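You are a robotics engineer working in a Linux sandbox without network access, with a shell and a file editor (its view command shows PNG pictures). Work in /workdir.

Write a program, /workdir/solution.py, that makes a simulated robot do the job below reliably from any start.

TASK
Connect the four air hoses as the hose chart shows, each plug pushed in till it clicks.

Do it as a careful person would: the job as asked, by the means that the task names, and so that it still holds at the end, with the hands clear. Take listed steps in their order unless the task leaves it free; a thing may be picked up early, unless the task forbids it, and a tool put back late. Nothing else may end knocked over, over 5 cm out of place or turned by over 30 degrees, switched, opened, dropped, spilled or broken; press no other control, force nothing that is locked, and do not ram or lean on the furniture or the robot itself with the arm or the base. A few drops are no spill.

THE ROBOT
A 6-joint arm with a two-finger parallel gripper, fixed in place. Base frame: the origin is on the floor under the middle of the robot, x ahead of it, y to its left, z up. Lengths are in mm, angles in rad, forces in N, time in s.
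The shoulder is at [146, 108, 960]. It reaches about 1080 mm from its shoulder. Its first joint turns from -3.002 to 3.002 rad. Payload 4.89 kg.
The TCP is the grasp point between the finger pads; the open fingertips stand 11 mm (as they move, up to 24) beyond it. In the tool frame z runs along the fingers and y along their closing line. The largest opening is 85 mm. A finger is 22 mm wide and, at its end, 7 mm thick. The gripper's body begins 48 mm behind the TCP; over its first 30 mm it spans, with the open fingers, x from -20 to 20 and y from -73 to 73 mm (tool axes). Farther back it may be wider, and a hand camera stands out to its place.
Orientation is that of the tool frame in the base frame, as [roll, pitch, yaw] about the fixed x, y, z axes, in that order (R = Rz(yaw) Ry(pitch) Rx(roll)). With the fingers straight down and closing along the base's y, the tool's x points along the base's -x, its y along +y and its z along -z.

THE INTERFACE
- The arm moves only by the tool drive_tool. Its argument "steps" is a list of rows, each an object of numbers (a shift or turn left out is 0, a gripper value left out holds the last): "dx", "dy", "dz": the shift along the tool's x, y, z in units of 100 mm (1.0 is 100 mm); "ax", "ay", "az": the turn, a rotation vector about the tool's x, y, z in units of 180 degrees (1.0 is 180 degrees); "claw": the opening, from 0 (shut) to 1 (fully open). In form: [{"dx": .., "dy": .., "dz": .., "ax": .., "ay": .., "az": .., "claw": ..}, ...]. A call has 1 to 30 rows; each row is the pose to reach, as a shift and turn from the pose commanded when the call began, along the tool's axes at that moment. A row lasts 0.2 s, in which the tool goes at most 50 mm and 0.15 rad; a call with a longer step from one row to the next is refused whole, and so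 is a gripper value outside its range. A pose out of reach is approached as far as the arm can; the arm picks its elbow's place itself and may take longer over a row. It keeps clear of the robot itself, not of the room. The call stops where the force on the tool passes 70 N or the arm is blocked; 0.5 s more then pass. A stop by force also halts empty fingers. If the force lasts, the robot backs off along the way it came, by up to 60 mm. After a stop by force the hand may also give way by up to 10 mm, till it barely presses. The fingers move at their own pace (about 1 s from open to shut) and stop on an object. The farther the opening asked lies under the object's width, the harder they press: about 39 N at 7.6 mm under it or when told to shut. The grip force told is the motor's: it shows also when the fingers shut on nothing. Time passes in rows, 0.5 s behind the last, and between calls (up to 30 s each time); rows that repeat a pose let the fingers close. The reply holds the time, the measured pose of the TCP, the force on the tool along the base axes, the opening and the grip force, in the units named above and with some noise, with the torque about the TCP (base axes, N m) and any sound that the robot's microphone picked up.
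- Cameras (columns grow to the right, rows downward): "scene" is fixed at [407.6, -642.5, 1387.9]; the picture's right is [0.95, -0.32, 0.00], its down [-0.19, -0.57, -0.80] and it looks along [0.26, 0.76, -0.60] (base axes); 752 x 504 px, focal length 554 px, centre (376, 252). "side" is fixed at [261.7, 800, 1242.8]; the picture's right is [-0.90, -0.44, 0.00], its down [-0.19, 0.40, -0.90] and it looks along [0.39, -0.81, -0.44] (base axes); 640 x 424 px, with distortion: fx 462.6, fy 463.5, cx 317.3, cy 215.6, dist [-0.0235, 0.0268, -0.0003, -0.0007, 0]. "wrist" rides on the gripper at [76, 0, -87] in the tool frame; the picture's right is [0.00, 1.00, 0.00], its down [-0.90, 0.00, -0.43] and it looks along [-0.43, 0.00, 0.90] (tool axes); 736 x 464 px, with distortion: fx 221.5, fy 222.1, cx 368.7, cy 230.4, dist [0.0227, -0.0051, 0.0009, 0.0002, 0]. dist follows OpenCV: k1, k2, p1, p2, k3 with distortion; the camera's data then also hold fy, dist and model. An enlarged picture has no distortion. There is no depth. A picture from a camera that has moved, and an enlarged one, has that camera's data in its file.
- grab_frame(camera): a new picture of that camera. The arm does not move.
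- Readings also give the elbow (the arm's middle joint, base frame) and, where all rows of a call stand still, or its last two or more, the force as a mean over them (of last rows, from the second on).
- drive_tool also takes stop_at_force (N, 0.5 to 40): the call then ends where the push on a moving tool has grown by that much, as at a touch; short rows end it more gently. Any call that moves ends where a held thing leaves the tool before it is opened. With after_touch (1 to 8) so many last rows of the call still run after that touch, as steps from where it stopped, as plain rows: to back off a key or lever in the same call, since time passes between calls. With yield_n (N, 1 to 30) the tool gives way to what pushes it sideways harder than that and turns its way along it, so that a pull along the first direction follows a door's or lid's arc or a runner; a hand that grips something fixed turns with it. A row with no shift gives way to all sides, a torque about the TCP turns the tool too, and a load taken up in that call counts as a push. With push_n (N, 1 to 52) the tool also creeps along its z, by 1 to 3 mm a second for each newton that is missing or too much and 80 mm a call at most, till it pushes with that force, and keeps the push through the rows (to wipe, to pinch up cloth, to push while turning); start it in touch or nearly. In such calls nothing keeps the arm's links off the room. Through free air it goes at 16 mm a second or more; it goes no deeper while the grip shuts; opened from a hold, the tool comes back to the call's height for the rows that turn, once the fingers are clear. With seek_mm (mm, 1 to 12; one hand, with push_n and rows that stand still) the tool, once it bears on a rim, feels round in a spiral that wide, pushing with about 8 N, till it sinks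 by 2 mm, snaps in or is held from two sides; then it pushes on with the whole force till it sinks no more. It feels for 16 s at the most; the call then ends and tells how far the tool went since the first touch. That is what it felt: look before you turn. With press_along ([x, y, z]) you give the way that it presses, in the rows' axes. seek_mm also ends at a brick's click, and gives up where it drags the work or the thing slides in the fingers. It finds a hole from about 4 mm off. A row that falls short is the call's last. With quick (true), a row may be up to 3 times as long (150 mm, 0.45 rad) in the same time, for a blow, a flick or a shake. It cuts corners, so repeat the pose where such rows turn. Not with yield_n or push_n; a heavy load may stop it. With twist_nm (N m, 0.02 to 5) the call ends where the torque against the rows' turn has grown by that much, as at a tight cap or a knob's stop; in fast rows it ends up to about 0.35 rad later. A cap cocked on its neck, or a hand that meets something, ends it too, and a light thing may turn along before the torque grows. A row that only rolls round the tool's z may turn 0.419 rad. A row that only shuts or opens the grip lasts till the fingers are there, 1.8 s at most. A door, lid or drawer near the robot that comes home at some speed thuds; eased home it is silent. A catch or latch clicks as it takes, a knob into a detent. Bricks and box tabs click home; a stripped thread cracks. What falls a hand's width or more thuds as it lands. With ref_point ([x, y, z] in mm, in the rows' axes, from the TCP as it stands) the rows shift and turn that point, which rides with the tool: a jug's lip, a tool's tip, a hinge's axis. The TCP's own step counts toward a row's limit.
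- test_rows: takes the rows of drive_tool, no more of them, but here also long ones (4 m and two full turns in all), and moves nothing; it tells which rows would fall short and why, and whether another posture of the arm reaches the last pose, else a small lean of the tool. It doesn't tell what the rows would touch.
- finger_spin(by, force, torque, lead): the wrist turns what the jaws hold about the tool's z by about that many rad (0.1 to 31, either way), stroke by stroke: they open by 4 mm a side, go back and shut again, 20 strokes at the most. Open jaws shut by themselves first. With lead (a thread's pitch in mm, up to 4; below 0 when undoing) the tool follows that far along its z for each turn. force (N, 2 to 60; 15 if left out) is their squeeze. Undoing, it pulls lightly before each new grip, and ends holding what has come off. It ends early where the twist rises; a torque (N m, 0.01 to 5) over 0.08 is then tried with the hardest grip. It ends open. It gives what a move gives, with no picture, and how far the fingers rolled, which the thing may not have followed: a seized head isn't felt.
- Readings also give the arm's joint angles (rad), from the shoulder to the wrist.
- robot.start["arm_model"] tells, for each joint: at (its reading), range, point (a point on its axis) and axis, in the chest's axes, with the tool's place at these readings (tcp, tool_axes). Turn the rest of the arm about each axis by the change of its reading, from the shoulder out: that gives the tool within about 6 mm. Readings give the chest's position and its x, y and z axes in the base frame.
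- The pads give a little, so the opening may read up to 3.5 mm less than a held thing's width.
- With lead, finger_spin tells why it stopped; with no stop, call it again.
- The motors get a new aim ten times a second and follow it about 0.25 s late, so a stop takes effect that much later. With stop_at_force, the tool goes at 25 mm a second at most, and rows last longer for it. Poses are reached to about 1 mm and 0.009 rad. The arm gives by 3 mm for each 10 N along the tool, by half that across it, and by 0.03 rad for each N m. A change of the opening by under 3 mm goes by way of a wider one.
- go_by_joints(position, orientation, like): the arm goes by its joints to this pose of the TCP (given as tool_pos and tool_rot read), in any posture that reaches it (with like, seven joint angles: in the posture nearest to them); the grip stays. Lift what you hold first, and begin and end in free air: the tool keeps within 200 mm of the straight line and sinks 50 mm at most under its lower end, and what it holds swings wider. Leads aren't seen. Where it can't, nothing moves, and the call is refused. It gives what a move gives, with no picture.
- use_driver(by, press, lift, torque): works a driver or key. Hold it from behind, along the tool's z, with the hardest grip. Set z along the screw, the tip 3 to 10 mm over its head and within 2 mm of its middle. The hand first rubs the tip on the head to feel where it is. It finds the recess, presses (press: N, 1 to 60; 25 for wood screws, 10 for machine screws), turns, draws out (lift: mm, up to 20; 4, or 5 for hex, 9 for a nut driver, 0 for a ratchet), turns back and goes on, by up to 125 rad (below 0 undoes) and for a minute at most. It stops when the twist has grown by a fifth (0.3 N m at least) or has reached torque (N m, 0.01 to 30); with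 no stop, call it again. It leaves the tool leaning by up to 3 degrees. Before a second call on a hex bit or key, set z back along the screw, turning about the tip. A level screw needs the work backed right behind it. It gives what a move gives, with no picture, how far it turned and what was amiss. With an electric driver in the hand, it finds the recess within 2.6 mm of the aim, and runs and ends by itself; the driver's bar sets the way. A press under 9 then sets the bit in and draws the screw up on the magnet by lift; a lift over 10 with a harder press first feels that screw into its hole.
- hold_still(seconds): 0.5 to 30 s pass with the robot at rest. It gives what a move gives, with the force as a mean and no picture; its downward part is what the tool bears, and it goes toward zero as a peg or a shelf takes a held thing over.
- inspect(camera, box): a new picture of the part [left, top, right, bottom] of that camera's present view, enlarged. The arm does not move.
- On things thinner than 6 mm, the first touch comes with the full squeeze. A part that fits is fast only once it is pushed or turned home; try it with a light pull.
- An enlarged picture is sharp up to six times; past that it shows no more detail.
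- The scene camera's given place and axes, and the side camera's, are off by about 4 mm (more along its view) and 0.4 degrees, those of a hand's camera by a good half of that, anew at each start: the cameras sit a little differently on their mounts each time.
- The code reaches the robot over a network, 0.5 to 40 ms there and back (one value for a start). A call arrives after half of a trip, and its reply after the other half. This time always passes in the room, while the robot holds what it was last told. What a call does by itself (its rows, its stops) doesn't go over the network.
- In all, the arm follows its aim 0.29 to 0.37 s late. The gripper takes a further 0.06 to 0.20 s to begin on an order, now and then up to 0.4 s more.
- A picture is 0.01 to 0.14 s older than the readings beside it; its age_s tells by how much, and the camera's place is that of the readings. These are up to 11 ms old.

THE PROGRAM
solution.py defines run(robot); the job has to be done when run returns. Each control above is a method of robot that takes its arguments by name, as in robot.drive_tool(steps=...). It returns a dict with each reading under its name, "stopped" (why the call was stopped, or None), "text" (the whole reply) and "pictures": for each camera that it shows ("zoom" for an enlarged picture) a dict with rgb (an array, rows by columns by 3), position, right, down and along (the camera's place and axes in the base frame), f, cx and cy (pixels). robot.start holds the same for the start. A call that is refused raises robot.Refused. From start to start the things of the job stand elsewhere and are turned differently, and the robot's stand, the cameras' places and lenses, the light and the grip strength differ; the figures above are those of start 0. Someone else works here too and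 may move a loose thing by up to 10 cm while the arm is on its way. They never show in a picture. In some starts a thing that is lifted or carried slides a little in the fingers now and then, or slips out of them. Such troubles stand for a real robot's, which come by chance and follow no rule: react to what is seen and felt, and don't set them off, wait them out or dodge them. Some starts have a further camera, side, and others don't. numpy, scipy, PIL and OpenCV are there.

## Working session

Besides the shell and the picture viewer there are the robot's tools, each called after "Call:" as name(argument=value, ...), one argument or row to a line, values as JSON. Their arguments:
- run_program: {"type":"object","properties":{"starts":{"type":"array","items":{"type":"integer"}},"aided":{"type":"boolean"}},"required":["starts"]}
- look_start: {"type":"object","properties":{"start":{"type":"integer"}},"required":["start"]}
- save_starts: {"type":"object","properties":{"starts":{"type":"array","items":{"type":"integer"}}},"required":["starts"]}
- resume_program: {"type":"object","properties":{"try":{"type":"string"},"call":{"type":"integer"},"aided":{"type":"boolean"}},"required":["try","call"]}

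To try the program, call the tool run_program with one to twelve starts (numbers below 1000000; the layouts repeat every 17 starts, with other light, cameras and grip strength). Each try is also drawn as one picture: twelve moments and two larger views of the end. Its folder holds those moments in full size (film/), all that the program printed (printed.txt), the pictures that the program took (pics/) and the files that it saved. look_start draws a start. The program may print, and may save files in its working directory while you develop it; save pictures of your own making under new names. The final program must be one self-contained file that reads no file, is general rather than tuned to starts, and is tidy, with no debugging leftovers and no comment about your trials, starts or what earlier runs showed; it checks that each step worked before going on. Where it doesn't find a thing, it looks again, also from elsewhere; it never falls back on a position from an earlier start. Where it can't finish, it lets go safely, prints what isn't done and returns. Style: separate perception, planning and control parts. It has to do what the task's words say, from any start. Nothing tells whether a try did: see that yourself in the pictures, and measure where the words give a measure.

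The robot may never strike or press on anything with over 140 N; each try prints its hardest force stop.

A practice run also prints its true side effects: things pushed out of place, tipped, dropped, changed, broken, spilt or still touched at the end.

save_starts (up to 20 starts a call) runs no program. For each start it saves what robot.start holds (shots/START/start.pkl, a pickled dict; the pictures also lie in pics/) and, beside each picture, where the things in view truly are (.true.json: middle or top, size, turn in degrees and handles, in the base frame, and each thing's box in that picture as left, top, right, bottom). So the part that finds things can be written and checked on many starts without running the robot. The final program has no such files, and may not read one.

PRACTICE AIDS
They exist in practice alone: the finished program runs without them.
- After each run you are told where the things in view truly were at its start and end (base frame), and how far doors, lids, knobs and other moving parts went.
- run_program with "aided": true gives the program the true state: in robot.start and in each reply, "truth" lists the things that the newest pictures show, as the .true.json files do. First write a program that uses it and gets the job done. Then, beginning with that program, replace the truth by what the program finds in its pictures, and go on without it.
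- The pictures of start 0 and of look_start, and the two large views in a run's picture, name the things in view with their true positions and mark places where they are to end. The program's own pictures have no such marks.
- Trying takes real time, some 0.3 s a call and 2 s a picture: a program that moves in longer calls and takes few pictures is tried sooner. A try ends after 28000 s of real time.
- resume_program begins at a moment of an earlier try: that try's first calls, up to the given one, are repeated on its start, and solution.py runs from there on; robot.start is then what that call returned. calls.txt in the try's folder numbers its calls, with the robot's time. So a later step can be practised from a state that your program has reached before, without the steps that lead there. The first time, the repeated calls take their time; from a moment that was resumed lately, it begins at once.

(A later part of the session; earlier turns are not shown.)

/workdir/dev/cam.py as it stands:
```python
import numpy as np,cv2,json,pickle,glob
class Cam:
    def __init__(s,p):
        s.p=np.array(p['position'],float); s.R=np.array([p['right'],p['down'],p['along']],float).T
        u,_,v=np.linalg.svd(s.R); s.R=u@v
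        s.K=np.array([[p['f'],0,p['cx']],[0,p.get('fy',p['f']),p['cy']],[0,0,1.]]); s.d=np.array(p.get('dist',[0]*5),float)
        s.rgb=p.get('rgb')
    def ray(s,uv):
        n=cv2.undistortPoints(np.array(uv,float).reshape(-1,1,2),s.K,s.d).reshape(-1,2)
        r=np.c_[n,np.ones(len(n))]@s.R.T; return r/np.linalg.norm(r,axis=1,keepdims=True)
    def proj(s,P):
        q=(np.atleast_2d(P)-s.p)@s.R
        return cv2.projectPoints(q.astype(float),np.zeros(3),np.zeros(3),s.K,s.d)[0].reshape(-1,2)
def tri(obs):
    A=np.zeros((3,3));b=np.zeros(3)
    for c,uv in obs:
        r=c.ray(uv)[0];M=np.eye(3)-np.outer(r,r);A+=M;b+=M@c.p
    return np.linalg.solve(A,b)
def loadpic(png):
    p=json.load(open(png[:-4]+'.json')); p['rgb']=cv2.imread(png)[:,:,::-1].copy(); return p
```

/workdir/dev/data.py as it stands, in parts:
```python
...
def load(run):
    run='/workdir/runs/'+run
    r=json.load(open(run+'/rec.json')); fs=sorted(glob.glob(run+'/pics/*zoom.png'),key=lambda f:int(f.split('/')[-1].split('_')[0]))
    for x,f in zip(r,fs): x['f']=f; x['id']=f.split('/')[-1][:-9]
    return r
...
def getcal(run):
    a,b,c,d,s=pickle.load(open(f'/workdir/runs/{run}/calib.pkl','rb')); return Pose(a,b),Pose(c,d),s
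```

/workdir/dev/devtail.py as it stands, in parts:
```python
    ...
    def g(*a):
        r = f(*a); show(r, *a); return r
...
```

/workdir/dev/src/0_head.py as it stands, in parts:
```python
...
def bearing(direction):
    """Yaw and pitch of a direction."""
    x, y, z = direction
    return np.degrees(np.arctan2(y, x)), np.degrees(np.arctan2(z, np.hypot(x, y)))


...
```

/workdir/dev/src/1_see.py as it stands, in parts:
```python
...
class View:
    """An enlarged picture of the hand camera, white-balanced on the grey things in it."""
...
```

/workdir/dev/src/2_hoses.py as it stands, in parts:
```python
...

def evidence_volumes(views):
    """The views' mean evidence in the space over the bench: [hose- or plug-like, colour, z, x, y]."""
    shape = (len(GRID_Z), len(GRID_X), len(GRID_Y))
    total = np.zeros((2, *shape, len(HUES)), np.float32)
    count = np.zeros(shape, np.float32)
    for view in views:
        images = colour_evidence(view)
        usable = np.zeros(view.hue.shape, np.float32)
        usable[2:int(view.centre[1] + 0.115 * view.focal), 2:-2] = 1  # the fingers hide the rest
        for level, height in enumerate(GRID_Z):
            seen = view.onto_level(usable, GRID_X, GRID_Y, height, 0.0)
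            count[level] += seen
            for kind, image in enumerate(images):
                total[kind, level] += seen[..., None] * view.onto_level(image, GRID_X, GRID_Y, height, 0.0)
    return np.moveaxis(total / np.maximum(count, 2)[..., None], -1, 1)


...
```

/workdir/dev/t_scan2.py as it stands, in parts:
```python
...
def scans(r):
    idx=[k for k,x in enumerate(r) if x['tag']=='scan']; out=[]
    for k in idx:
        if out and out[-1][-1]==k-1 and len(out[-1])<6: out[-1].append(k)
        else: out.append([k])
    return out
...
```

```bash
cd /workdir/dev && cat src/5_ctrl.py; cat devtail.py build.sh t_scan2.py data.py
```

```text
# ======================================================================================
# Control: the arm
# ======================================================================================

# The tool's pose on a plug that it holds, and on a hose.
PLUG_GRIP = Pose(np.array([-5.5, 0.0, 19.5]), hand_axes(0, GRIP_TILT))
HOSE_GRIP = Pose(np.array([0.0, 0.0, 19.0]), hand_axes())
CLEAR_HEIGHT = 125.0


class Setback(Exception):
    """A step didn't work. The hand lets go, and the next survey shows how things stand."""


class Arm:
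    """Moves the tool and takes pictures, in the bench frame once that is known."""

    def __init__(self, robot):
        self.robot, self.reply = robot, robot.start
        self.bench, self.mount = Pose(), Pose()

    @property
    def tool(self):
        axes = Rotation.from_euler("xyz", self.reply["tool_rot"]).as_matrix()
        return self.bench.inverse() @ Pose(np.array(self.reply["tool_pos"], float), axes)

    @property
    def gap(self):
        return self.reply["finger_gap"]

    def drive(self, rows, **options):
        """Runs some rows, and tells whether they ran to their end."""
        self.reply = self.robot.drive_tool(steps=rows, **options)
        return self.reply["stopped"] is None

    def move(self, target, step=45.0, opening=None, **options):
        """Goes straight to a pose in rows of this length, and tells whether nothing stopped it."""
        change = self.tool.inverse() @ target
        turn = Rotation.from_matrix(change.axes).as_rotvec()
        count = max(1, np.ceil(np.linalg.norm(change.at) / step), np.ceil(np.linalg.norm(turn) / 0.12))
        whole = np.concatenate([change.at / 100, turn / np.pi])
        shares = np.append(np.linspace(0, 1, min(int(count), 29) + 1)[1:], 1)
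        rows = [dict(zip(("dx", "dy", "dz", "ax", "ay", "az"), (whole * share).tolist())) for share in shares]
        if opening is not None:
            rows = [{**row, "claw": opening / FULL_OPENING} for row in rows]
        return self.drive(rows, **options)

    def go(self, target, step=45.0, **options):
        """A move through free air, which has to arrive."""
        if not self.move(target, step, **options) or np.linalg.norm(self.tool.at - target.at) > 10:
            raise Setback("the hand didn't get where it was sent")

    def settle(self, target, tolerance=0.6):
        """Corrects the pose until it is this near to the target."""
        for _ in range(4):
            if np.linalg.norm(self.tool.at - target.at) < tolerance:
                return
            self.go(target)

    def set_opening(self, opening):
        self.drive([{"claw": opening / FULL_OPENING}])

    def look(self, box):
        return View(self.robot.inspect(camera="wrist", box=box)["pictures"]["zoom"], self.bench, self.mount)


def camera_pose(at, yaw, tilt):
    """The tool pose that puts the camera at a place."""
    axes = hand_axes(yaw, tilt)
    return Pose(np.asarray(at, float) - axes @ CAMERA_IN_TOOL, axes)


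# ======================================================================================
# Control: looking
# ======================================================================================

WHOLE_BOX, SOCKET_BOX, BENCH_BOX = [0, 0, 736, 464], [178, 90, 558, 300], [138, 0, 598, 290]
HOVER_BOX, HAND_BOX, SEAT_BOX = [288, 150, 448, 250], [306, 226, 430, 304], [288, 130, 448, 230]


def locate_manifold(arm):
    """The manifold's rough place in the base frame, from two views or more."""
    sightings = []
    for x, y in ((580, -20), (580, 300), (520, 140), (520, -300), (520, 520)):
        arm.move(Pose(np.array([x, y, 1000.0]), hand_axes(0, 28)), opening=FULL_OPENING)
        view = arm.look(WHOLE_BOX)
        pixel = manifold_pixel(view)
        for earlier in sightings if pixel is not None else ():
            point = triangulate([earlier, (view, pixel)])
            if np.linalg.norm(view.project(point) - pixel) < 8 and 600 < point[2] < 900:
                return point
        if pixel is not None:
            sightings.append((view, pixel))
    return None


def locate_sockets(arm):
    """Measures the socket row, sets the arm's frames by it, and returns the sockets' places."""
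    manifold = locate_manifold(arm)
    if manifold is None:
        return None
    # Stations before the row: (offset to the left, yaw, tilt, distance before the manifold, height over it).
    stations = [(290, 22, 32, 105, 45), (255, -12, 17, 105, 55), (105, 18, 32, 115, 45), (45, -15, 22, 110, 50)]
    stations += [(-y, -yaw, *rest) for y, yaw, *rest in reversed(stations)]
    views = []
    for mirror, further in ((1, 0), (-1, 0), (0, 25)):
        for y, yaw, tilt, before, over in stations:
            arm.move(Pose(manifold + [-before - further, y, over], hand_axes(mirror * yaw, tilt)))
            views.append(arm.look(SOCKET_BOX))
        stations.reverse()
        groups = group_bores(views, manifold)
        if len(groups) == len(SOCKETS):
            bores, mount = adjust_bores(groups)
            row = bench_frame(bores)
            if row:
                arm.mount, (arm.bench, sockets) = mount, row
                return sockets
    return None


def survey(arm):
    """Looks over the bench, from further places too if a hose is missing. Returns the views and hoses."""
    views, hoses = [], {}
    for aside, height in ((0, 340), (60, 270), (-60, 400)):
        stations = [(x, y + aside, tilt) for y, (x, tilt) in zip(range(-375, 376, 150), 3 * [(-180, -4), (-320, 12)])]
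        for x, y, tilt in stations[::-1 if arm.tool.at[1] > 0 else 1]:
            arm.move(camera_pose([x, y, height], 0, tilt), opening=FULL_OPENING)
            views.append(arm.look(BENCH_BOX))
        hoses = find_hoses(views)
        if len(hoses) == len(CHART):
            break
    return views, hoses


def look_closely(arm, views, colour, plug, opening):
    """Hovers over a plug and returns its exact pose."""
    arm.go((plug @ PLUG_GRIP).shifted(70 * UP), opening=opening)
    exact = fit_lying_plug([arm.look(HOVER_BOX), *views], colour, plug)
    if exact is None:
        raise Setback("the plug isn't where it was seen")
    return exact


def measure_seating(arm, colour, socket):
    """How far a plug stands out from its socket, from above it."""
    arm.move(Pose(socket + [5, 0, 140], hand_axes()), opening=FULL_OPENING)
    return seating_gap(arm.look(SEAT_BOX), colour, socket)


# ======================================================================================
# Control: handling
# ======================================================================================

def take_hold(arm, grip, thickness):
    """Lowers the open fingers to a pose and closes them on something of this thickness."""
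    grip = grip.shifted(max(0.0, FINGERTIP + 1 + 11 * abs(grip.axes[2, 0]) - grip.at[2]) * UP)
    arm.go(Pose(np.append(grip.at[:2], arm.tool.at[2]), grip.axes))
    arm.go(grip.shifted(22 * UP), step=12, stop_at_force=8)
    arm.move(grip, step=5, stop_at_force=6)
    if arm.tool.at[2] > grip.at[2] + 4:
        raise Setback("the fingers landed on something")
    arm.settle(grip, 1.5)
    arm.set_opening(0)
    if not thickness - 3.5 < arm.gap < thickness + 2:
        raise Setback("the fingers hold the wrong thing")


def carry(arm, target, step=20.0):
    """Moves what the fingers hold, and gives up if it is lost or snags."""
    gap = arm.gap
    arm.go(target, step, stop_at_force=7)
    if arm.gap < gap - 4:
        raise Setback("it slipped out of the fingers")


def carry_over(arm, target, height):
    """Lifts, crosses over at this height of the tool, and comes down to the target."""
    start = arm.tool
    away_from_sockets = min(start.at[0], -60.0)
    carry(arm, Pose(np.array([away_from_sockets, start.at[1], height]), start.axes))
    carry(arm, Pose(np.append(target.at[:2], height), target.axes))
    arm.move(target, step=8, stop_at_force=6)


def let_go(arm):
    """Opens the fingers a little and lifts them clear."""
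    if arm.gap < BODY_OPENING - 3:
        arm.set_opening(BODY_OPENING if arm.gap > 10 else HOSE_OPENING)
    here = arm.tool
    if here.at[2] < CLEAR_HEIGHT:
        arm.move(Pose(np.array([here.at[0] - 5, here.at[1], CLEAR_HEIGHT]), here.axes), step=30)


def shift_plug(arm, views, shift):
    grip, opening, thickness = ((HOSE_GRIP, HOSE_OPENING, 2 * HOSE_RADIUS) if shift.behind
                                else (PLUG_GRIP, BODY_OPENING, 2 * BODY_RADIUS))
    plug = look_closely(arm, views, shift.colour, shift.plug, opening)
    take_hold(arm, (shift.handle if shift.behind else plug) @ grip, thickness)
    carry_over(arm, Pose(shift.goal - shift.behind * AHEAD) @ grip, shift.height + grip.at[2])


def check_held_plug(arm, colour, held):
    """The plug's pose in the tool frame as it is now, or None if it has slid too far to trust."""
    expected = arm.tool @ held
    seen = fit_held_plug(arm.look(HAND_BOX), colour, arm.tool, expected)
    if seen is None:
        return None
    slide = expected.inverse() @ seen
    if abs(slide.at[0]) > 3 or abs(bearing(slide.axes[:, 0])[1]) > 6:
        return None
    return arm.tool.inverse() @ seen


def enter_socket(arm, socket, held):
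    """Gets the nipple into the bore, feeling for the bore if the nipple meets the rim."""
    def with_tip_at(depth):
        return Pose(socket + (depth - PLUG_HALF) * AHEAD) @ held.inverse()

    def depth():
        return (arm.tool @ held).outer(PLUG_HALF * AHEAD)[0]

    carry(arm, with_tip_at(-6), step=10)
    arm.settle(with_tip_at(-6))
    arm.move(with_tip_at(8), step=1.5, stop_at_force=11)
    if depth() < 5:
        arm.drive([{"dx": 0.0}] * 5, push_n=8, seek_mm=5, press_along=(AHEAD @ arm.tool.axes).tolist())
    return depth() >= 5


def push_home(arm, held):
    """Pushes the plug in to its stop, and tells whether it got there."""
    def shortfall():
        return -(arm.tool @ held).outer(BODY_HALF * AHEAD)[0]

    arm.move(arm.tool.shifted((shortfall() + 10) * AHEAD), step=1.5, stop_at_force=22)
    return shortfall() < 3.5


def connect_plug(arm, views, connect, socket):
    plug = look_closely(arm, views, connect.colour, connect.plug, BODY_OPENING)
    take_hold(arm, plug @ PLUG_GRIP, 2 * BODY_RADIUS)
    picked_at = arm.tool
    held = picked_at.inverse() @ plug
    held = Pose(held.at * [1, 0, 1], PLUG_GRIP.inverse().axes)
    carry_over(arm, Pose(socket - 65 * AHEAD) @ held.inverse(), connect.height + PLUG_GRIP.at[2])
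    held = check_held_plug(arm, connect.colour, held)
    if held is not None and enter_socket(arm, socket, held) and push_home(arm, held):
        return
    arm.move(arm.tool.shifted(min(0.0, -70 - arm.tool.at[0]) * AHEAD), step=10)
    carry_over(arm, picked_at, connect.height + PLUG_GRIP.at[2])
    raise Setback("the plug was put back for a new grip")


def reseat_plug(arm, socket, gap):
    """Grips a plug that stands out from its socket and pushes it home."""
    plug = Pose(socket - (BODY_HALF + gap) * AHEAD)
    arm.go((plug @ PLUG_GRIP).shifted(60 * UP), opening=BODY_OPENING)
    take_hold(arm, plug @ PLUG_GRIP, 2 * BODY_RADIUS)
    push_home(arm, arm.tool.inverse() @ plug)


# ======================================================================================
# The job
# ======================================================================================

MOST_ACTIONS, MOST_CHECKS, GAP_ALLOWED = 70, 4, 1.0


def attempt(arm, skill, *arguments):
    """Runs a skill. However it ends, the hand is empty and clear afterwards."""
    try:
        skill(arm, *arguments)
    except (Setback, arm.robot.Refused):
        pass
    let_go(arm)


def fill_sockets(arm, sockets, planner):
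    """Acts till the planner has nothing left to try, and returns the sockets that hold their plug."""
    while True:
        views, hoses = survey(arm)
        scene = Scene(hoses, sockets)
        action = planner.next_action(scene)
        if action is None:
            return scene.filled
        if isinstance(action, Shift):
            attempt(arm, shift_plug, views, action)
        else:
            attempt(arm, connect_plug, views, action, sockets[action.socket])


def connect_hoses(arm, sockets):
    """Does the job and returns the sockets whose plug isn't home."""
    planner = Planner()
    for checks_left in reversed(range(MOST_CHECKS)):
        filled = fill_sockets(arm, sockets, planner)
        gaps = {name: measure_seating(arm, END_FOR[name][0], sockets[name]) for name in SOCKETS}
        undone = [name for name, gap in gaps.items() if gap is None or gap > GAP_ALLOWED]
        proud = [name for name in undone if name in filled and gaps[name] is not None]
        if not proud or not checks_left:
            return undone
        for name in proud:
            attempt(arm, reseat_plug, sockets[name], gaps[name])


def run(robot):
    arm = Arm(robot)
    sockets = locate_sockets(arm)
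    if sockets is None:
        print("Not done: the sockets weren't found, so no hose is connected.")
        return
    undone = connect_hoses(arm, sockets)
    arm.move(Pose(np.array([-200.0, 0.0, 250.0]), hand_axes()), opening=FULL_OPENING)
    for name in undone:
        print(f"Not done: the {END_FOR[name][0]} plug isn't home in the {name} socket.")
    if not undone:
        print("All four hoses are connected.")


# ---- dev logging (not part of the final program) ----
import json as _json, pickle as _pickle, time as _time
np.set_printoptions(precision=1, suppress=True, linewidth=200)
_LOG = open('log.txt', 'w'); _REC = []; _ST = dict(truth=[], arm=None, line='')
def _log(*a): print(*a, file=_LOG, flush=True)
def _truth(arm, near):
    ts = [t for t in _ST['truth'] if 'plug' in t['name']]
    if not ts: return ''
    t = min(ts, key=lambda t: np.linalg.norm(arm.bench.inner(t['centre']) - near))
    return f"TRUE {arm.bench.inner(t['centre'])} yaw {(t['yaw'] + 270) % 360 - 180} pitch {t['tilt'] - 90}"
def _fmt(p): return 'None' if p is None else f"{p.at} {np.array(bearing(p.axes[:, 0]))}"
_drive = Arm.drive
def drive(self, rows, **o):
    ok = _drive(self, rows, **o); r = self.reply
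    if self.tool.at[2] < 150 or not ok:
        _log('   ', r['time_s'], self.tool.at, r['force'], r['finger_gap'], r.get('heard') or '', (r['stopped'] or '')[:110], ('SEEK ' + r['text'][-400:].replace('\n', ' ')) if 'seek_mm' in o else '')
    if r.get('heard'): _ST['line'] += '*' if 'snap' in str(r['heard']) else '<' + str(r['heard'])[:12] + '>'
    if 'seek_mm' in o: _ST['line'] += '~'
    return ok
Arm.drive = drive
def look(self, box):
    o = self.robot.inspect(camera='wrist', box=box); _ST['truth'] = o.get('truth', []); _ST['arm'] = self
    tag = {id(WHOLE_BOX): 'over', id(SOCKET_BOX): 'sock', id(BENCH_BOX): 'scan', id(HOVER_BOX): 'hover', id(HAND_BOX): 'hand', id(SEAT_BOX): 'final'}.get(id(box), 'other')
    t = self.bench @ self.tool
    _REC.append(dict(tag=tag, truth=_ST['truth'], p=list(t.at), R=t.axes.tolist(), gap=self.gap)); _json.dump(_REC, open('rec.json', 'w'))
    return View(o['pictures']['zoom'], self.bench, self.mount)
Arm.look = look
def _wrap(name, show):
    f = globals()[name]
    def g(*a):
        r = f(*a); show(r, *a); return r
    globals()[name] = g
_wrap('group_bores', lambda r, *a: _log('groups', [len(g) for g in r]))
_wrap('locate_sockets', lambda r, arm: (_log('bench', arm.bench.at, bearing(arm.bench.axes[:, 0]), arm.mount.at, r and np.array(list(r.values()))[:, 1]),
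      _pickle.dump((arm.bench.at, arm.bench.axes, arm.mount.at, arm.mount.axes, r), open('calib.pkl', 'wb'))))
_wrap('fit_lying_plug', lambda r, v, c, g: _log('  lying', len(_REC) - 1, _fmt(g), '->', _fmt(r), _truth(_ST['arm'], g.at)))
_wrap('fit_held_plug', lambda r, v, c, t, e: _log('  held', len(_REC) - 1, _fmt(e), '->', _fmt(r), _truth(_ST['arm'], e.at)))
_wrap('seating_gap', lambda r, v, c, s: (_log('  gap', c, r, _truth(_ST['arm'], s)), _ST.update(line=_ST['line'] + (' None' if r is None else f' {r:.1f}'))))
_next = Planner.next_action
def next_action(self, scene):
    _ST['n'] = _ST.get('n', 0) + 1
    a = _next(self, scene) if _ST['n'] < 36 else None
    _log('SCENE', len(_REC) - 6, ' '.join(f"{c[0]}{[tuple(int(k) for k in p.at) for p in h.plugs]}" for c, h in scene.hoses.items()).replace(' ', ''), [f"{c.upper[0]}/{c.lower[0]}" for c in scene.crossings])
    if isinstance(a, Shift): _log('SHIFT', a.colour, a.plug.at, 'behind', a.behind, 'to', a.goal, round(a.height)); _ST['line'] += f" {a.colour[0]}{'h' if a.behind else ''}{a.goal[1]:.0f}"
    elif a: _log('CONNECT', a.colour, a.plug.at, a.socket, round(a.height)); _ST['line'] += f" [{SOCKETS.index(a.socket)}]"
    else: _ST['line'] += ' |'
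    return a
Planner.next_action = next_action
def _init(self, why):
    Exception.__init__(self, why); _log('  SETBACK', why); _ST['line'] += '!' + ''.join(w[0] for w in why.split())
Setback.__init__ = _init
_run = run
def run(robot):
    t0 = _time.time()
    try: _run(robot)
    finally: print(_ST['line'].strip(), f"t={_time.time() - t0:.0f}")
#!/bin/bash
# build.sh [dev]: joins the parts into solution.py; with "dev" the logging wrapper is appended
cd /workdir/dev; cat src/*.py > sol.py
if [ "$1" = dev ]; then cat sol.py devtail.py > ../solution.py; elif [ "$1" = final ]; then cp sol.py ../solution.py; fi
from data import *
from t_scan import draw
import sys,time,cProfile,pstats
def scans(r):
    idx=[k for k,x in enumerate(r) if x['tag']=='scan']; out=[]
    for k in idx:
        if out and out[-1][-1]==k-1 and len(out[-1])<6: out[-1].append(k)
        else: out.append([k])
    return out
def check(run,which=None,quiet=True):
    r=load(run); bench,mount,socks=getcal(run); ims=[]
    for g in scans(r):
        if which is not None and g[0] not in which: continue
        vs=[View(loadpic(r[k]['f']),bench,mount) for k in g]; L=[]; rp=sol.rough_plug
        def spy(*a): o=rp(*a); L.append(o); return o
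        sol.rough_plug=spy; H=find_hoses(vs); sol.rough_plug=rp
        tp=list({tuple(t[1]):t for k in g for t in truth_plugs(r[k],bench)}.values()); msg=''
        for c,p,yaw,pitch in tp:
            if c not in H: msg+=f' MISS{c}'; continue
            q=min(H[c].plugs,key=lambda q:np.linalg.norm(q.at-p)); e=np.r_[q.at-p,(bearing(q.axes[:,0])[0]-yaw+180)%360-180,bearing(q.axes[:,0])[1]-pitch]
            if np.abs(e[:3]).max()>5 or np.abs(e[3:]).max()>10: msg+=f' {c}{p.round()}{e.round()}'
        good=[s for p,s in L if any(p is q for h in H.values() for q in h.plugs)]; bad=[s for p,s in L if all(np.linalg.norm(p.at-q.at)>16 for h in H.values() for q in h.plugs)]
        S=Scene(H,socks)
        print(run,g[0],f'min good {min(good):.2f} max bad {max(bad+[0]):.2f}',[2*len(h.line) for h in H.values()],[c.upper[0]+'/'+c.lower[0] for c in S.crossings],msg); ims.append(draw(H,tp,f"{run} {g[0]}"))
    return ims
if __name__=='__main__':
    ims=[]
    for a in sys.argv[1:]:
        run,_,w=a.partition(':'); r=load(run); first=[g[0] for g in scans(r)]
        ims+=check(run,[first[i] for i in eval(w)] if w.startswith('[') else eval(w+',') if w else None)
    while len(ims)%3: ims.append(ims[0]*0)
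    cv2.imwrite('s.jpg',np.vstack([np.hstack(ims[k:k+3]) for k in range(0,len(ims),3)]))
import json,glob,pickle,os,numpy as np,cv2
import sol
from sol import *
from cam import loadpic
np.set_printoptions(precision=1,suppress=True,linewidth=170)
def load(run):
    run='/workdir/runs/'+run
    r=json.load(open(run+'/rec.json')); fs=sorted(glob.glob(run+'/pics/*zoom.png'),key=lambda f:int(f.split('/')[-1].split('_')[0]))
    for x,f in zip(r,fs): x['f']=f; x['id']=f.split('/')[-1][:-9]
    return r
def calib(r):
    vs=[View(loadpic(x['f'])) for x in r if x['tag']=='over']; M=triangulate([(v,manifold_pixel(v)) for v in vs])
    g=group_bores([View(loadpic(x['f'])) for x in r if x['tag']=='sock'],M)
    B,mount=adjust_bores(g); return M,g,B,mount
def truth_plugs(x,bench):
    out=[]
    for t in x['truth']:
        if 'plug' in t['name']: out.append((t['name'].split()[0],bench.inner(t['centre']),(t['yaw']+90+180)%360-180,t['tilt']-90))
    return out
if __name__=='__main__':
  for s in (7,13,8,4,11,2):
    M,g,B,mount=calib(load(f'010_start{s}')); print(s,M,[len(k) for k in g],B.mean(0),B[:,[0,2]].std(0),mount.at)
def getcal(run):
    a,b,c,d,s=pickle.load(open(f'/workdir/runs/{run}/calib.pkl','rb')); return Pose(a,b),Pose(c,d),s
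```

```bash
cd /workdir/dev && ./build.sh && python - <<'E'
from data import *
from t_scan2 import scans
r=load('011_start6'); bench,mount,socks=getcal('011_start6')
print([g[0] for g in scans(r)])
for k in range(270,284):
    v=View(loadpic(r[k]['f']),bench,mount)
    print(k,r[k]['tag'],r[k]['id'],v.camera.at,np.array(bearing(v.camera.axes[:,2])),round(float(v.grey),2))
E
grep -n "SCENE" ../runs/011_start6/log.txt | head -40 | cut -c1-220
```

```text
[10, 17, 24, 30, 37, 44, 51, 58, 65, 72, 79, 86, 93, 100, 107, 114, 120, 127, 135, 142, 148, 155, 162, 169, 176, 183, 190, 197, 203, 210, 218, 224, 230, 237, 243, 249, 257, 263, 269, 276, 283, 290, 296, 302, 309, 315, 321, 328, 334, 340, 347, 353, 359, 366, 372, 378, 385, 392, 398, 405, 411, 417, 424, 431, 437, 443, 450, 457, 463, 469, 476, 483, 489, 495, 502, 508, 514, 521, 527, 533, 540, 546, 552, 559, 566, 572, 578, 585, 591, 597, 604, 610, 616, 623, 629, 635, 642, 648, 654, 661, 667, 673, 680, 686, 692, 699, 705, 711, 718, 724, 730, 738, 744, 750, 758, 764, 770, 777, 783, 789, 796, 802, 808, 815, 821, 827, 834, 840, 846]
270 scan 693 [-181.2  165.1  399.3] [  1.  -68.5] 0.59
271 scan 695 [-322.9   14.4  399. ] [  0.1 -52.5] 0.51
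272 scan 697 [-180.3 -132.2  400.1] [  1.1 -68.4] 0.52
273 scan 699 [-324.2 -283.3  399.5] [ -0.3 -52.4] 0.54
274 scan 701 [-182.1 -431.9  396. ] [  0.1 -68.6] 0.5
275 hover 704 [-166.   208.   169.2] [ -7.4 -52.5] 0.41
276 scan 716 [-323.   374.6  337.3] [  0.4 -52.4] 0.6
277 scan 718 [-180.7  227.5  340.8] [  0.9 -68.5] 0.53
278 scan 720 [-322.4   75.4  336. ] [  0.2 -52.7] 0.56
279 scan 722 [-183.9  -71.2  341.6] [  1.2 -68.4] 0.53
280 scan 724 [-321.4 -226.2  338.3] [ -0.1 -52.4] 0.5
281 scan 726 [-181.  -374.8  342.7] [  1.  -68.6] 0.54
282 hover 728 [-321.4 -327.3  177.4] [-95.5 -44.3] 0.5
283 scan 731 [-183.3 -376.5  342.7] [  0.7 -68.4] 0.51
3:SCENE 10 b[(-146,338,8),(-140,218,8)]y[(-110,134,8),(-110,14,8)]r[(-99,-59,8),(-126,-176,8)]g[(-356,-26,29),(-315,-39,61)] []
16:SCENE 17 b[(-112,386,6),(-137,218,8)]y[(-110,134,8),(-110,14,8)]r[(-99,-59,8),(-126,-176,8)]g[(-343,13,8),(-359,-21,16)] []
29:SCENE 30 b[(-112,386,6),(-114,266,8)]y[(-110,134,8),(-110,14,8)]r[(-99,-59,8),(-126,-176,8)]g[(-357,-26,36),(-312,-394,43)] []
43:SCENE 37 b[(-112,386,6),(-114,266,8)]y[(-112,134,8),(-114,40,8)]r[(-99,-59,8),(-126,-176,8)]g[(-362,-19,16),(-354,-28,35)] []
49:SCENE 44 b[(-112,386,6),(-114,266,8)]y[(-112,134,8),(-112,40,8)]r[(-99,-59,8),(-126,-176,8)]g[(-363,-19,15),(-309,-434,47)] []
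55:SCENE 51 b[(-112,386,6),(-114,266,8)]y[(-112,134,8),(-112,40,8)]r[(-99,-59,8),(-126,-176,8)]g[(-333,242,44),(-331,204,52)] []
60:SCENE 58 b[(-112,386,6),(-114,266,8)]y[(-112,134,8),(-112,40,8)]r[(-99,-59,8),(-126,-176,8)]g[(-338,9,25),(-362,-22,23)] []
66:SCENE 65 b[(-112,386,6),(-114,266,8)]y[(-112,134,8),(-114,40,8)]r[(-99,-59,8),(-126,-176,8)]g[(-320,266,49),(-314,-24,58)] []
71:SCENE 72 b[(-112,386,6),(-114,266,8)]y[(-112,134,8),(-112,40,8)]r[(-99,-59,8),(-126,-176,8)]g[(-328,237,56),(-327,223,32)] []
77:SCENE 79 b[(-112,386,6),(-114,266,8)]y[(-112,134,8),(-112,40,8)]r[(-99,-59,8),(-126,-176,8)]g[(-350,-22,33),(-364,-24,23)] []
83:SCENE 86 b[(-112,386,6),(-112,266,6)]y[(-112,134,8),(-112,40,8)]r[(-99,-59,8),(-126,-176,8)]g[(-364,-20,18),(-364,-36,38)] []
88:SCENE 93 b[(-112,386,6),(-114,266,8)]y[(-112,134,8),(-112,40,8)]r[(-99,-59,8),(-126,-176,8)]g[(-336,12,36),(-336,8,18)] []
94:SCENE 100 b[(-112,386,6),(-112,266,6)]y[(-112,134,8),(-112,40,8)]r[(-99,-59,8),(-126,-176,8)]g[(-364,248,5),(-364,-20,16)] []
100:SCENE 107 b[(-112,386,6),(-112,266,6)]y[(-112,134,8),(-112,40,8)]r[(-99,-59,8),(-126,-176,8)]g[(-346,243,48),(-333,225,18)] []
105:SCENE 120 b[(-112,386,6),(-114,266,8)]y[(-111,134,8),(-112,40,8)]r[(-99,-59,8),(-126,-176,8)]g[(-364,-14,15),(-362,-25,27)] []
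111:SCENE 127 b[(-112,386,6),(-114,266,6)]y[(-112,134,8),(-112,40,8)]r[(-99,-59,8),(-126,-176,8)]g[(-312,-394,46),(-309,-435,36)] []
131:SCENE 135 b[(-112,386,6),(-114,266,8)]y[(-88,170,8),(-16,26,40)]r[(-99,-59,8),(-126,-176,8)]g[(-333,240,51),(-355,-21,21)] []
136:SCENE 148 b[(-112,386,8),(-112,266,6)]y[(-88,170,8),(-223,59,2)]r[(-99,-59,8),(-126,-176,8)]g[(-340,18,58),(-348,-10,61)] []
141:SCENE 155 b[(-112,386,6),(-114,266,8)]y[(-90,170,8),(-221,53,2)]r[(-99,-59,8),(-126,-176,8)]g[(-332,220,21),(-331,205,53)] []
147:SCENE 162 b[(-112,386,6),(-114,266,8)]y[(-88,170,8),(-220,49,5)]r[(-99,-59,8),(-126,-176,8)]g[(-363,255,6),(-355,225,64)] []
153:SCENE 169 b[(-112,386,6),(-114,266,8)]y[(-88,170,8),(-221,51,5)]r[(-99,-59,8),(-126,-176,8)]g[(-309,-454,21),(-308,-456,45)] []
159:SCENE 176 b[(-112,386,6),(-114,266,8)]y[(-88,170,8),(-220,49,5)]r[(-99,-59,8),(-126,-176,8)]g[(-360,-22,16),(-355,-33,35)] []
165:SCENE 183 b[(-112,386,6),(-114,266,8)]y[(-90,170,8),(-220,49,5)]r[(-99,-59,8),(-126,-176,8)]g[(-338,241,51),(-332,205,61)] []
171:SCENE 190 b[(-112,386,6),(-114,266,8)]y[(-88,170,8),(-220,49,5)]r[(-99,-59,8),(-126,-176,8)]g[(-359,-23,16),(-356,-32,39)] []
177:SCENE 203 b[(-112,386,6),(-114,266,8)]y[(-88,170,8),(-220,49,5)]r[(-99,-59,8),(-126,-176,8)]g[(-364,238,26),(-367,233,10)] []
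183:SCENE 210 b[(-112,386,6),(-114,266,8)]y[(-88,170,8),(-218,45,5)]r[(-99,-59,8),(-126,-176,8)]g[(-352,-15,27),(-357,-30,42)] []
204:SCENE 230 b[(-112,386,6),(-114,266,8)]y[(-88,170,8),(-14,24,46)]r[(-12,-26,46),(-117,-190,8)]g[(-357,547,3),(-358,-510,2)] []
218:SCENE 249 b[(-112,386,6),(-114,266,8)]y[(-88,170,8),(-12,24,46)]r[(-12,-26,46),(-77,-161,8)] []
239:SCENE 269 b[(-12,310,43),(-67,192,8)]y[(-88,170,8),(-14,24,46)]r[(-12,-26,46),(-79,-161,8)]g[(-364,545,4),(-366,-462,3)] []
253:SCENE 276 b[(-49,188,8),(-331,-442,40)]y[(-88,170,8),(-221,51,5)]r[(-16,-26,40),(-79,-161,8)]g[(-336,13,11),(-310,-392,53)] ['b/y', 'b/y', 'b/y', 'b/y', 'b/y', 'b/y', 'b/y', 'b/y', 'b/y', 'b/y', 'b/y', 'b/y', 'b/y', 
259:SCENE 283 b[(-49,188,8),(-329,-428,62)]y[(-90,170,8),(-223,58,4)]r[(-12,-21,34),(-79,-161,8)]g[(-312,-394,51),(-309,-454,21)] ['b/y', 'b/y', 'b/y', 'b/y', 'b/y', 'b/y', 'b/y', 'b/y', 'b/y', 'b/y', 'b/y', 'b/y', 'b/y'
263:SCENE 302 b[(-12,310,43),(-49,188,8)]y[(-88,170,8),(-12,24,46)]r[(-12,-26,46),(-79,-161,8)]g[(-360,544,12),(-363,529,44)] []
276:SCENE 321 b[(-14,308,46),(-57,188,8)]y[(-88,170,8),(-12,24,46)]r[(-12,-26,43),(-79,-161,8)]g[(-370,-412,3),(-367,-454,4)] []
290:SCENE 340 b[(-12,310,43),(-53,188,8)]y[(-89,170,8),(-14,24,46)]r[(-12,-26,46),(-79,-161,8)]g[(-356,-500,4),(-357,-518,3)] []
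303:SCENE 359 b[(-12,310,43),(-57,188,8)]y[(-88,170,8),(-12,24,46)]r[(-12,-26,46),(-79,-161,8)]g[(-365,549,4),(-364,531,39)] []
315:SCENE 378 b[(-12,310,43),(-57,188,8)]y[(-88,170,8),(-12,24,46)]r[(-12,-26,43),(-79,-161,8)]g[(-368,-340,11),(-367,-408,6)] []
329:SCENE 385 b[(-55,190,8),(-333,-470,4)]y[(-85,171,8),(-16,26,43)]r[(-16,-23,43),(-79,-161,8)]g[(-312,-398,31),(-307,-456,11)] ['b/y', 'b/y', 'b/y', 'b/y', 'b/y', 'b/y', 'b/y', 'b/y', 'b/y', 'b/y', 'b/y', 'b/y', 'b/y',
335:SCENE 398 b[(-56,190,11),(-327,-371,14)]y[(-85,171,8),(-16,26,40)]r[(-16,-26,40),(-77,-161,8)]g[(-360,-11,22),(-310,-432,40)] ['b/y', 'b/y', 'b/y', 'b/y', 'b/y', 'b/y', 'b/y', 'b/y', 'b/y', 'b/y', 'b/y', 'b/y', 'b/y'
340:SCENE 417 b[(-12,310,43),(-55,190,8)]y[(-85,171,8),(-12,24,46)]r[(-12,-26,46),(-79,-161,8)]g[(-362,-347,12),(-358,-390,26)] []
353:SCENE 424 b[(-57,190,10),(-332,-430,51)]y[(-81,171,8),(-16,24,43)]r[(-14,-28,37),(-79,-161,8)]g[(-315,-27,61),(-310,-434,22)] ['b/y', 'b/y', 'b/y', 'b/y', 'b/y', 'b/y', 'b/y', 'b/y', 'b/y', 'b/y', 'b/y', 'b/y', 'b/y'
```

```bash
cd /workdir/dev && python - <<'E'
from data import *
r=load('011_start6')
ims=[cv2.resize(cv2.imread(r[k]['f']),None,fx=0.8,fy=0.8) for k in range(276,282)]
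print(ims[0].shape)
cv2.imwrite('s.jpg',np.vstack([np.hstack(ims[:3]),np.hstack(ims[3:])]))
E
```

```text
(369, 589, 3)
```

View /workdir/dev/s.jpg

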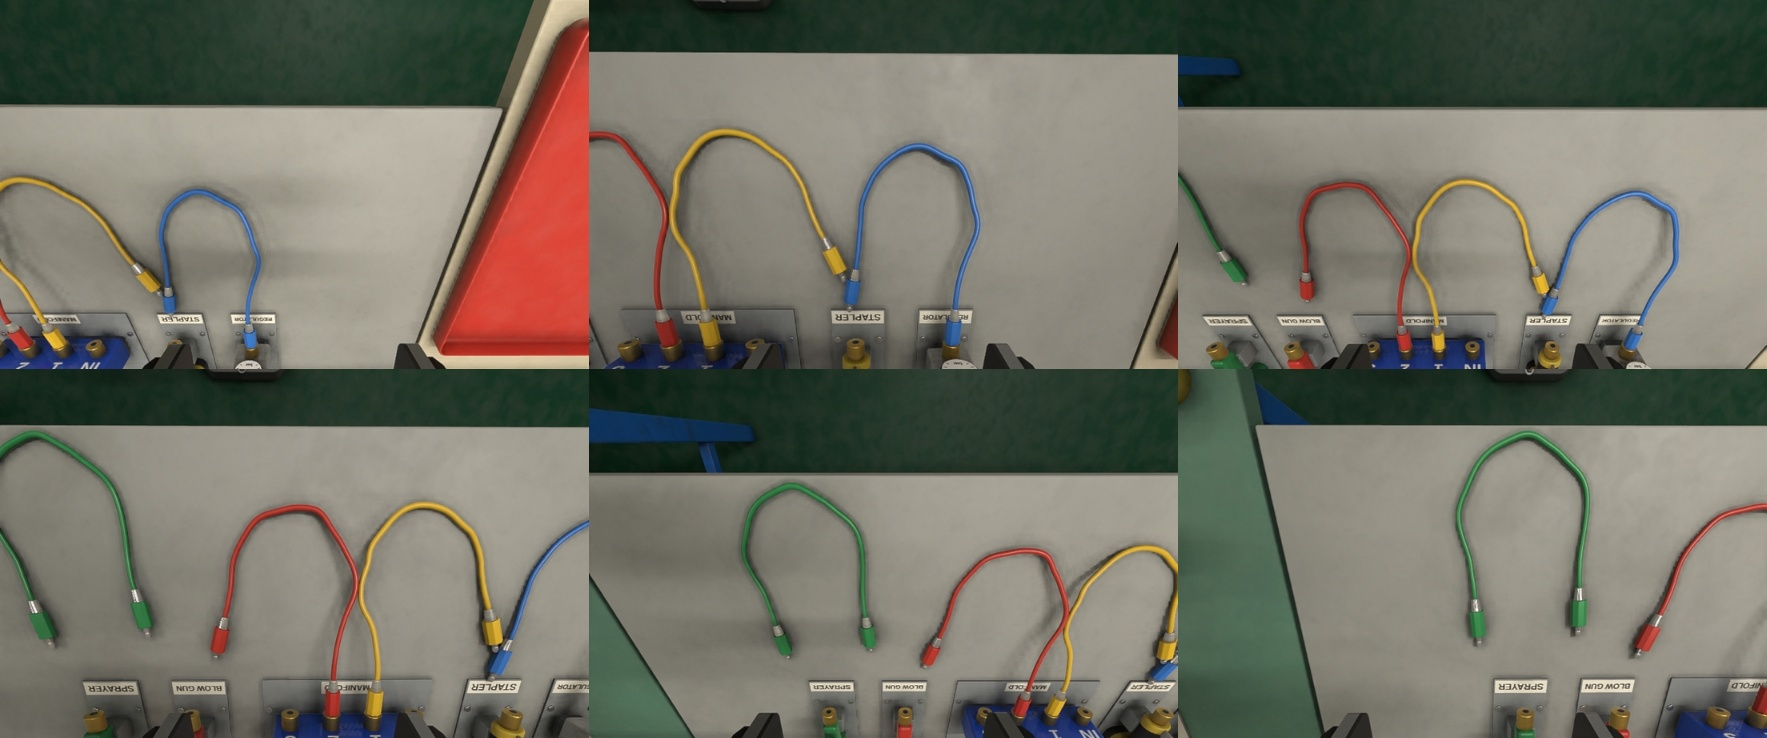

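```bash
cd /workdir/dev && python - <<'E'
import re
p='src/2_hoses.py'; s=open(p).read()
s=s.replace('''        usable = np.zeros(view.hue.shape, np.float32)
        usable[2:int(view.centre[1] + 0.115 * view.focal), 2:-2] = 1  # the fingers hide the rest
''','''        usable = past_open_fingers(view)
''')
s=s.replace('''def evidence_volumes(views):''','''def past_open_fingers(view):
    """An image that is 1 where the open fingers don't hide the bench."""
    rows, columns = np.indices(view.hue.shape)
    right, down = (columns - view.centre[0]) / view.focal, (rows - view.centre[1]) / view.focal
    return 1 - ((down > 0.14) & (np.abs(np.abs(right) - 0.41) < 0.15)).astype(np.float32)


def evidence_volumes(views):''')
open(p,'w').write(s)
E
./build.sh; python - <<'E'
from data import *
r=load('011_start6'); ims=[]
for k in (276,278,280):
    v=View(loadpic(r[k]['f'])); im=cv2.imread(r[k]['f']).astype(float); im[...,2]+=100*(1-past_open_fingers(v)); ims.append(np.clip(im,0,255).astype(np.uint8)[330:])
cv2.imwrite('s2.jpg',np.vstack(ims))
E
python t_scan2.py 011_start6:276,269,283,443,135,148 "011_start13:[3,-1,-2,-3,-4,-5]" "011_start11:[-1,-2,-3,-4,-5,-6]"
```

```text
011_start6 135 min good 0.68 max bad 0.49 [498, 500, 498, 498] [] 
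011_start6 148 min good 0.76 max bad 0.80 [498, 498, 498] []  MISSyellow MISSyellow
011_start6 269 min good 0.69 max bad 0.45 [498, 496, 498, 496] [] 
011_start6 276 min good 0.65 max bad 0.50 [498, 500, 498, 500] [] 
011_start6 283 min good 0.65 max bad 0.44 [498, 498, 500, 498] [] 
011_start6 443 min good 0.69 max bad 0.46 [498, 498, 500, 494] [] 
011_start13 31 min good 0.75 max bad 0.45 [496, 498, 498, 496] ['y/r'] 
011_start13 546 min good 0.49 max bad 0.45 [498, 518, 498, 494] ['b/y']  yellow[-15. 194.  47.][ 19.   0.   0.   4. -16.]
011_start13 560 min good 0.59 max bad 0.65 [500, 502, 496] []  MISSyellow MISSyellow
011_start13 567 min good 0.58 max bad 0.65 [500, 500, 496] []  MISSyellow MISSyellow
011_start13 573 min good 0.75 max bad 0.50 [494] []  MISSblue MISSblue MISSyellow MISSyellow MISSred MISSred
011_start13 579 min good 0.50 max bad 0.48 [502, 518, 498, 498] ['b/y']  yellow[-15. 194.  47.][ 19.   0.   0.   4. -16.]
011_start11 257 min good 0.51 max bad 0.43 [500, 504, 500, 496] ['b/y']  yellow[-15. 195.  44.][ 7. -1.  2. -1.  1.]
011_start11 263 min good 0.74 max bad 0.80 [490] []  MISSblue MISSblue MISSyellow MISSyellow MISSred MISSred
011_start11 269 min good 0.51 max bad 0.44 [498, 504, 500, 494] ['b/y']  yellow[-15. 195.  44.][ 7. -1.  2. -1.  1.]
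011_start11 277 min good 0.50 max bad 0.44 [500, 504, 502, 496] ['b/y']  yellow[-15. 195.  44.][ 7. -1.  2. -1.  1.]
011_start11 283 min good 0.65 max bad 0.46 [490] []  MISSblue MISSblue MISSyellow MISSyellow MISSred MISSred
011_start11 289 min good 0.51 max bad 0.44 [500, 502, 500, 494] ['b/y']  yellow[-15. 195.  44.][ 7. -1.  2. -1.  1.]
```

View /workdir/dev/s2.jpg

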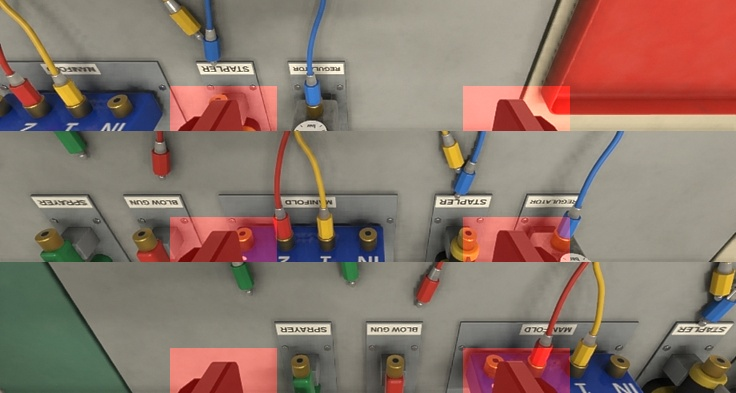

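```bash
cd /workdir/runs && grep -h -B3 -A2 -i "snap" 011_start13/log.txt | cut -c1-230 | head -48; grep -c -i snap 011_start*/log.txt; grep -h "SEEK" 011_start*/log.txt | cut -c1-600
```

```text
    755.8 [-40.8  24.3  64.1] [-0.2, -0.5, -0.7] 16.7   
    757.9 [-32.5  24.4  64.3] [0.6, -0.5, 1.7] 16.7  stopped in row 8: the force on the tool changed by as much as was asked; the commanded pose now lies on the ro 
    775.4 [-23.1  23.6  62.2] [-5.1, 9.7, -1.7] 16.7   SEEK .25, -0.16, 1.8] ft_torque: [0.17, 0.27, 0.24] finger_gap: 16.7 gripper_force: 22.6 joint angles: [0.14, 0.791, 0.0, 1.435, 2.405, 1.604, 0.112] elbow: [358.9, 47.3, 1260
    778.1 [-15.6  24.   62.5] [-25.0, 9.4, 0.0] 16.7 snap  
    780.2 [-15.6  24.1  62.6] [0.1, -0.3, 0.5] 27.5   
    781.7 [-15.3  19.3 126.7] [0.6, -0.3, 0.2] 27.5   
--
    912.2 [-40.9 -26.4  63.4] [-0.2, 0.0, 0.5] 16.3   
    913.3 [-39.6 -26.1  64.1] [-0.2, -0.5, 0.6] 16.3   
    916.2 [-26.8 -25.5  64.5] [-3.9, -2.6, 2.8] 16.3   
    919.5 [-15.5 -25.4  63.9] [-25.4, -3.3, 3.0] 16.3 snap  
    921.6 [-15.5 -25.4  63.9] [0.4, 0.2, 0.5] 26.9   
    923.1 [-14.9 -25.4 124.8] [-0.9, -0.4, -0.3] 26.9   
--
    966.0 [-40.8 309.9  65.4] [0.2, -0.2, -0.7] 16.3   
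    967.1 [-41.4 309.4  65.5] [-0.2, 0.1, 0.7] 16.3   
    970.0 [-28.6 309.   65.3] [-3.0, 1.7, 0.7] 16.3   
    973.1 [-18.3 309.3  64.9] [3.0, 1.0, 0.3] 17.0 snap stopped in row 13: the force on the tool changed by as much as was asked; the commanded pose now lies on the r 
    974.2 [-19.8 309.4  65.1] [0.2, 1.1, -0.7] 26.9   
    975.8 [-24.5 309.4 124.9] [0.7, 0.7, -0.8] 26.9   
--
  held 216 [-65.   75.2  44.7] [-0.1 -0. ] -> [-64.9  75.9  44.6] [-0.4  0.4] TRUE [-65.   75.   45.6] yaw 0.0 pitch 0
    1072.1 [-40.5  74.3  64.5] [0.2, 0.2, 0.1] 16.6   
    1075.0 [-27.3  73.7  65.4] [-3.2, 1.1, 0.6] 16.6   
    1078.2 [-18.5  74.2  64.9] [0.0, -0.6, 0.1] 16.6 snap stopped in row 13: the force on the tool changed by as much as was asked; the commanded pose now lies on the r 
    1080.2 [-18.6  74.2  64.9] [0.7, 0.2, 0.0] 26.7   
    1081.7 [-22.5  73.7 124.7] [-0.3, 0.2, 0.3] 26.7   
--
    1171.0 [-40.8 194.6  64.3] [0.5, 0.7, -0.1] 17.1   
    1173.2 [-31.3 194.3  64.7] [0.1, 0.6, 0.8] 17.1  stopped in row 9: the force on the tool changed by as much as was asked; the commanded pose now lies on the ro 
    1180.7 [-24.5 193.9  65.2] [-1.0, 1.3, -0.1] 17.1  stopped in row 5: it sank and bears again, or is held from two sides; the commanded pose is now the measured o SEEK .925, 0.0, 1.161, 2.265, 1.632, 0.351] elbow: [373.4, 123.7
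    1183.4 [-18.9 194.3  64.7] [0.3, -0.1, -1.0] 16.4 snap stopped in row 11: the force on the tool changed by as much as was asked; the commanded pose now lies on the r 
    1185.2 [-19.  194.3  64.7] [-0.1, -0.5, -0.2] 26.9   
    1186.6 [-23.6 193.8 124.8] [-0.4, 0.4, -0.7] 26.9   
--
    1781.1 [ -40.4 -196.    66.7] [0.4, -0.2, -0.3] 17.0   
    1782.2 [ -40.5 -196.2   65.7] [0.0, -0.7, -1.6] 17.0   
    1785.1 [ -26.6 -195.6   66.2] [-4.5, 0.3, -0.9] 17.0   
    1788.4 [ -16.1 -195.7   65.5] [-24.6, 1.5, 3.4] 17.0 snap  
    1790.5 [ -16.1 -195.7   65.6] [-0.1, 0.5, 0.0] 26.7   
    1791.8 [ -15.3 -196.2  124.5] [0.6, -0.9, -0.3] 26.7   
011_start11/log.txt:6
011_start13/log.txt:6
011_start6/log.txt:5
    1227.1 [-23.  195.4  65.2] [0.0, 1.9, 0.0] 16.6  stopped in row 5: it sank and bears again, or is held from two sides; the commanded pose is now the measured o SEEK 0.892, 0.0, 1.218, 2.292, 1.593, 0.141] elbow: [386.1, 59.0, 1225.6] joints allow a turn about the tool's z of: [2.793, -3.142] the tool went since the first touch: [5.0, -0.2, 0.7] chest position: [0.0, -0.0, 960.0] chest axes: [[1.0, -0.0001, 0.0], [0.0001, 1.0, 0.0], [0.0, 0.0, 1.0]] stopped in row 5: it sank and bears again, or is held from two sides; the commanded pose is now the measured one
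    775.4 [-23.1  23.6  62.2] [-5.1, 9.7, -1.7] 16.7   SEEK .25, -0.16, 1.8] ft_torque: [0.17, 0.27, 0.24] finger_gap: 16.7 gripper_force: 22.6 joint angles: [0.14, 0.791, 0.0, 1.435, 2.405, 1.604, 0.112] elbow: [358.9, 47.3, 1260.7] joints allow a turn about the tool's z of: [2.793, -3.142] the tool went since the first touch: [6.7, -0.6, -2.5] chest position: [-0.1, 0.2, 960.0] chest axes: [[1.0, 0.0, 0.0001], [0.0, 1.0, -0.0002], [-0.0001, 0.0002, 1.0]]
    1180.7 [-24.5 193.9  65.2] [-1.0, 1.3, -0.1] 17.1  stopped in row 5: it sank and bears again, or is held from two sides; the commanded pose is now the measured o SEEK .925, 0.0, 1.161, 2.265, 1.632, 0.351] elbow: [373.4, 123.7, 1215.2] joints allow a turn about the tool's z of: [2.618, -3.316] the tool went since the first touch: [5.0, -0.3, 0.5] chest position: [0.0, -0.1, 959.9] chest axes: [[1.0, -0.0002, 0.0], [0.0002, 1.0, 0.0], [0.0, 0.0, 1.0]] stopped in row 5: it sank and bears again, or is held from two sides; the commanded pose is now the measured one
    3265.8 [-20.4 194.9  63. ] [-7.7, -3.0, -2.1] 16.8   SEEK : [-7.08, 0.85, 1.42] ft_torque: [-0.09, 0.3, -0.07] finger_gap: 16.8 gripper_force: 23.6 joint angles: [0.346, 1.054, 0.0, 0.894, 2.11, 1.663, 0.339] elbow: [402.2, 133.2, 1169.4] joints allow a turn about the tool's z of: [2.618, -3.316] the tool went since the first touch: [7.9, 0.7, -1.1] chest position: [-0.1, -0.1, 960.0] chest axes: [[1.0, 0.0, 0.0001], [0.0, 1.0, 0.0], [-0.0001, 0.0, 1.0]]
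```

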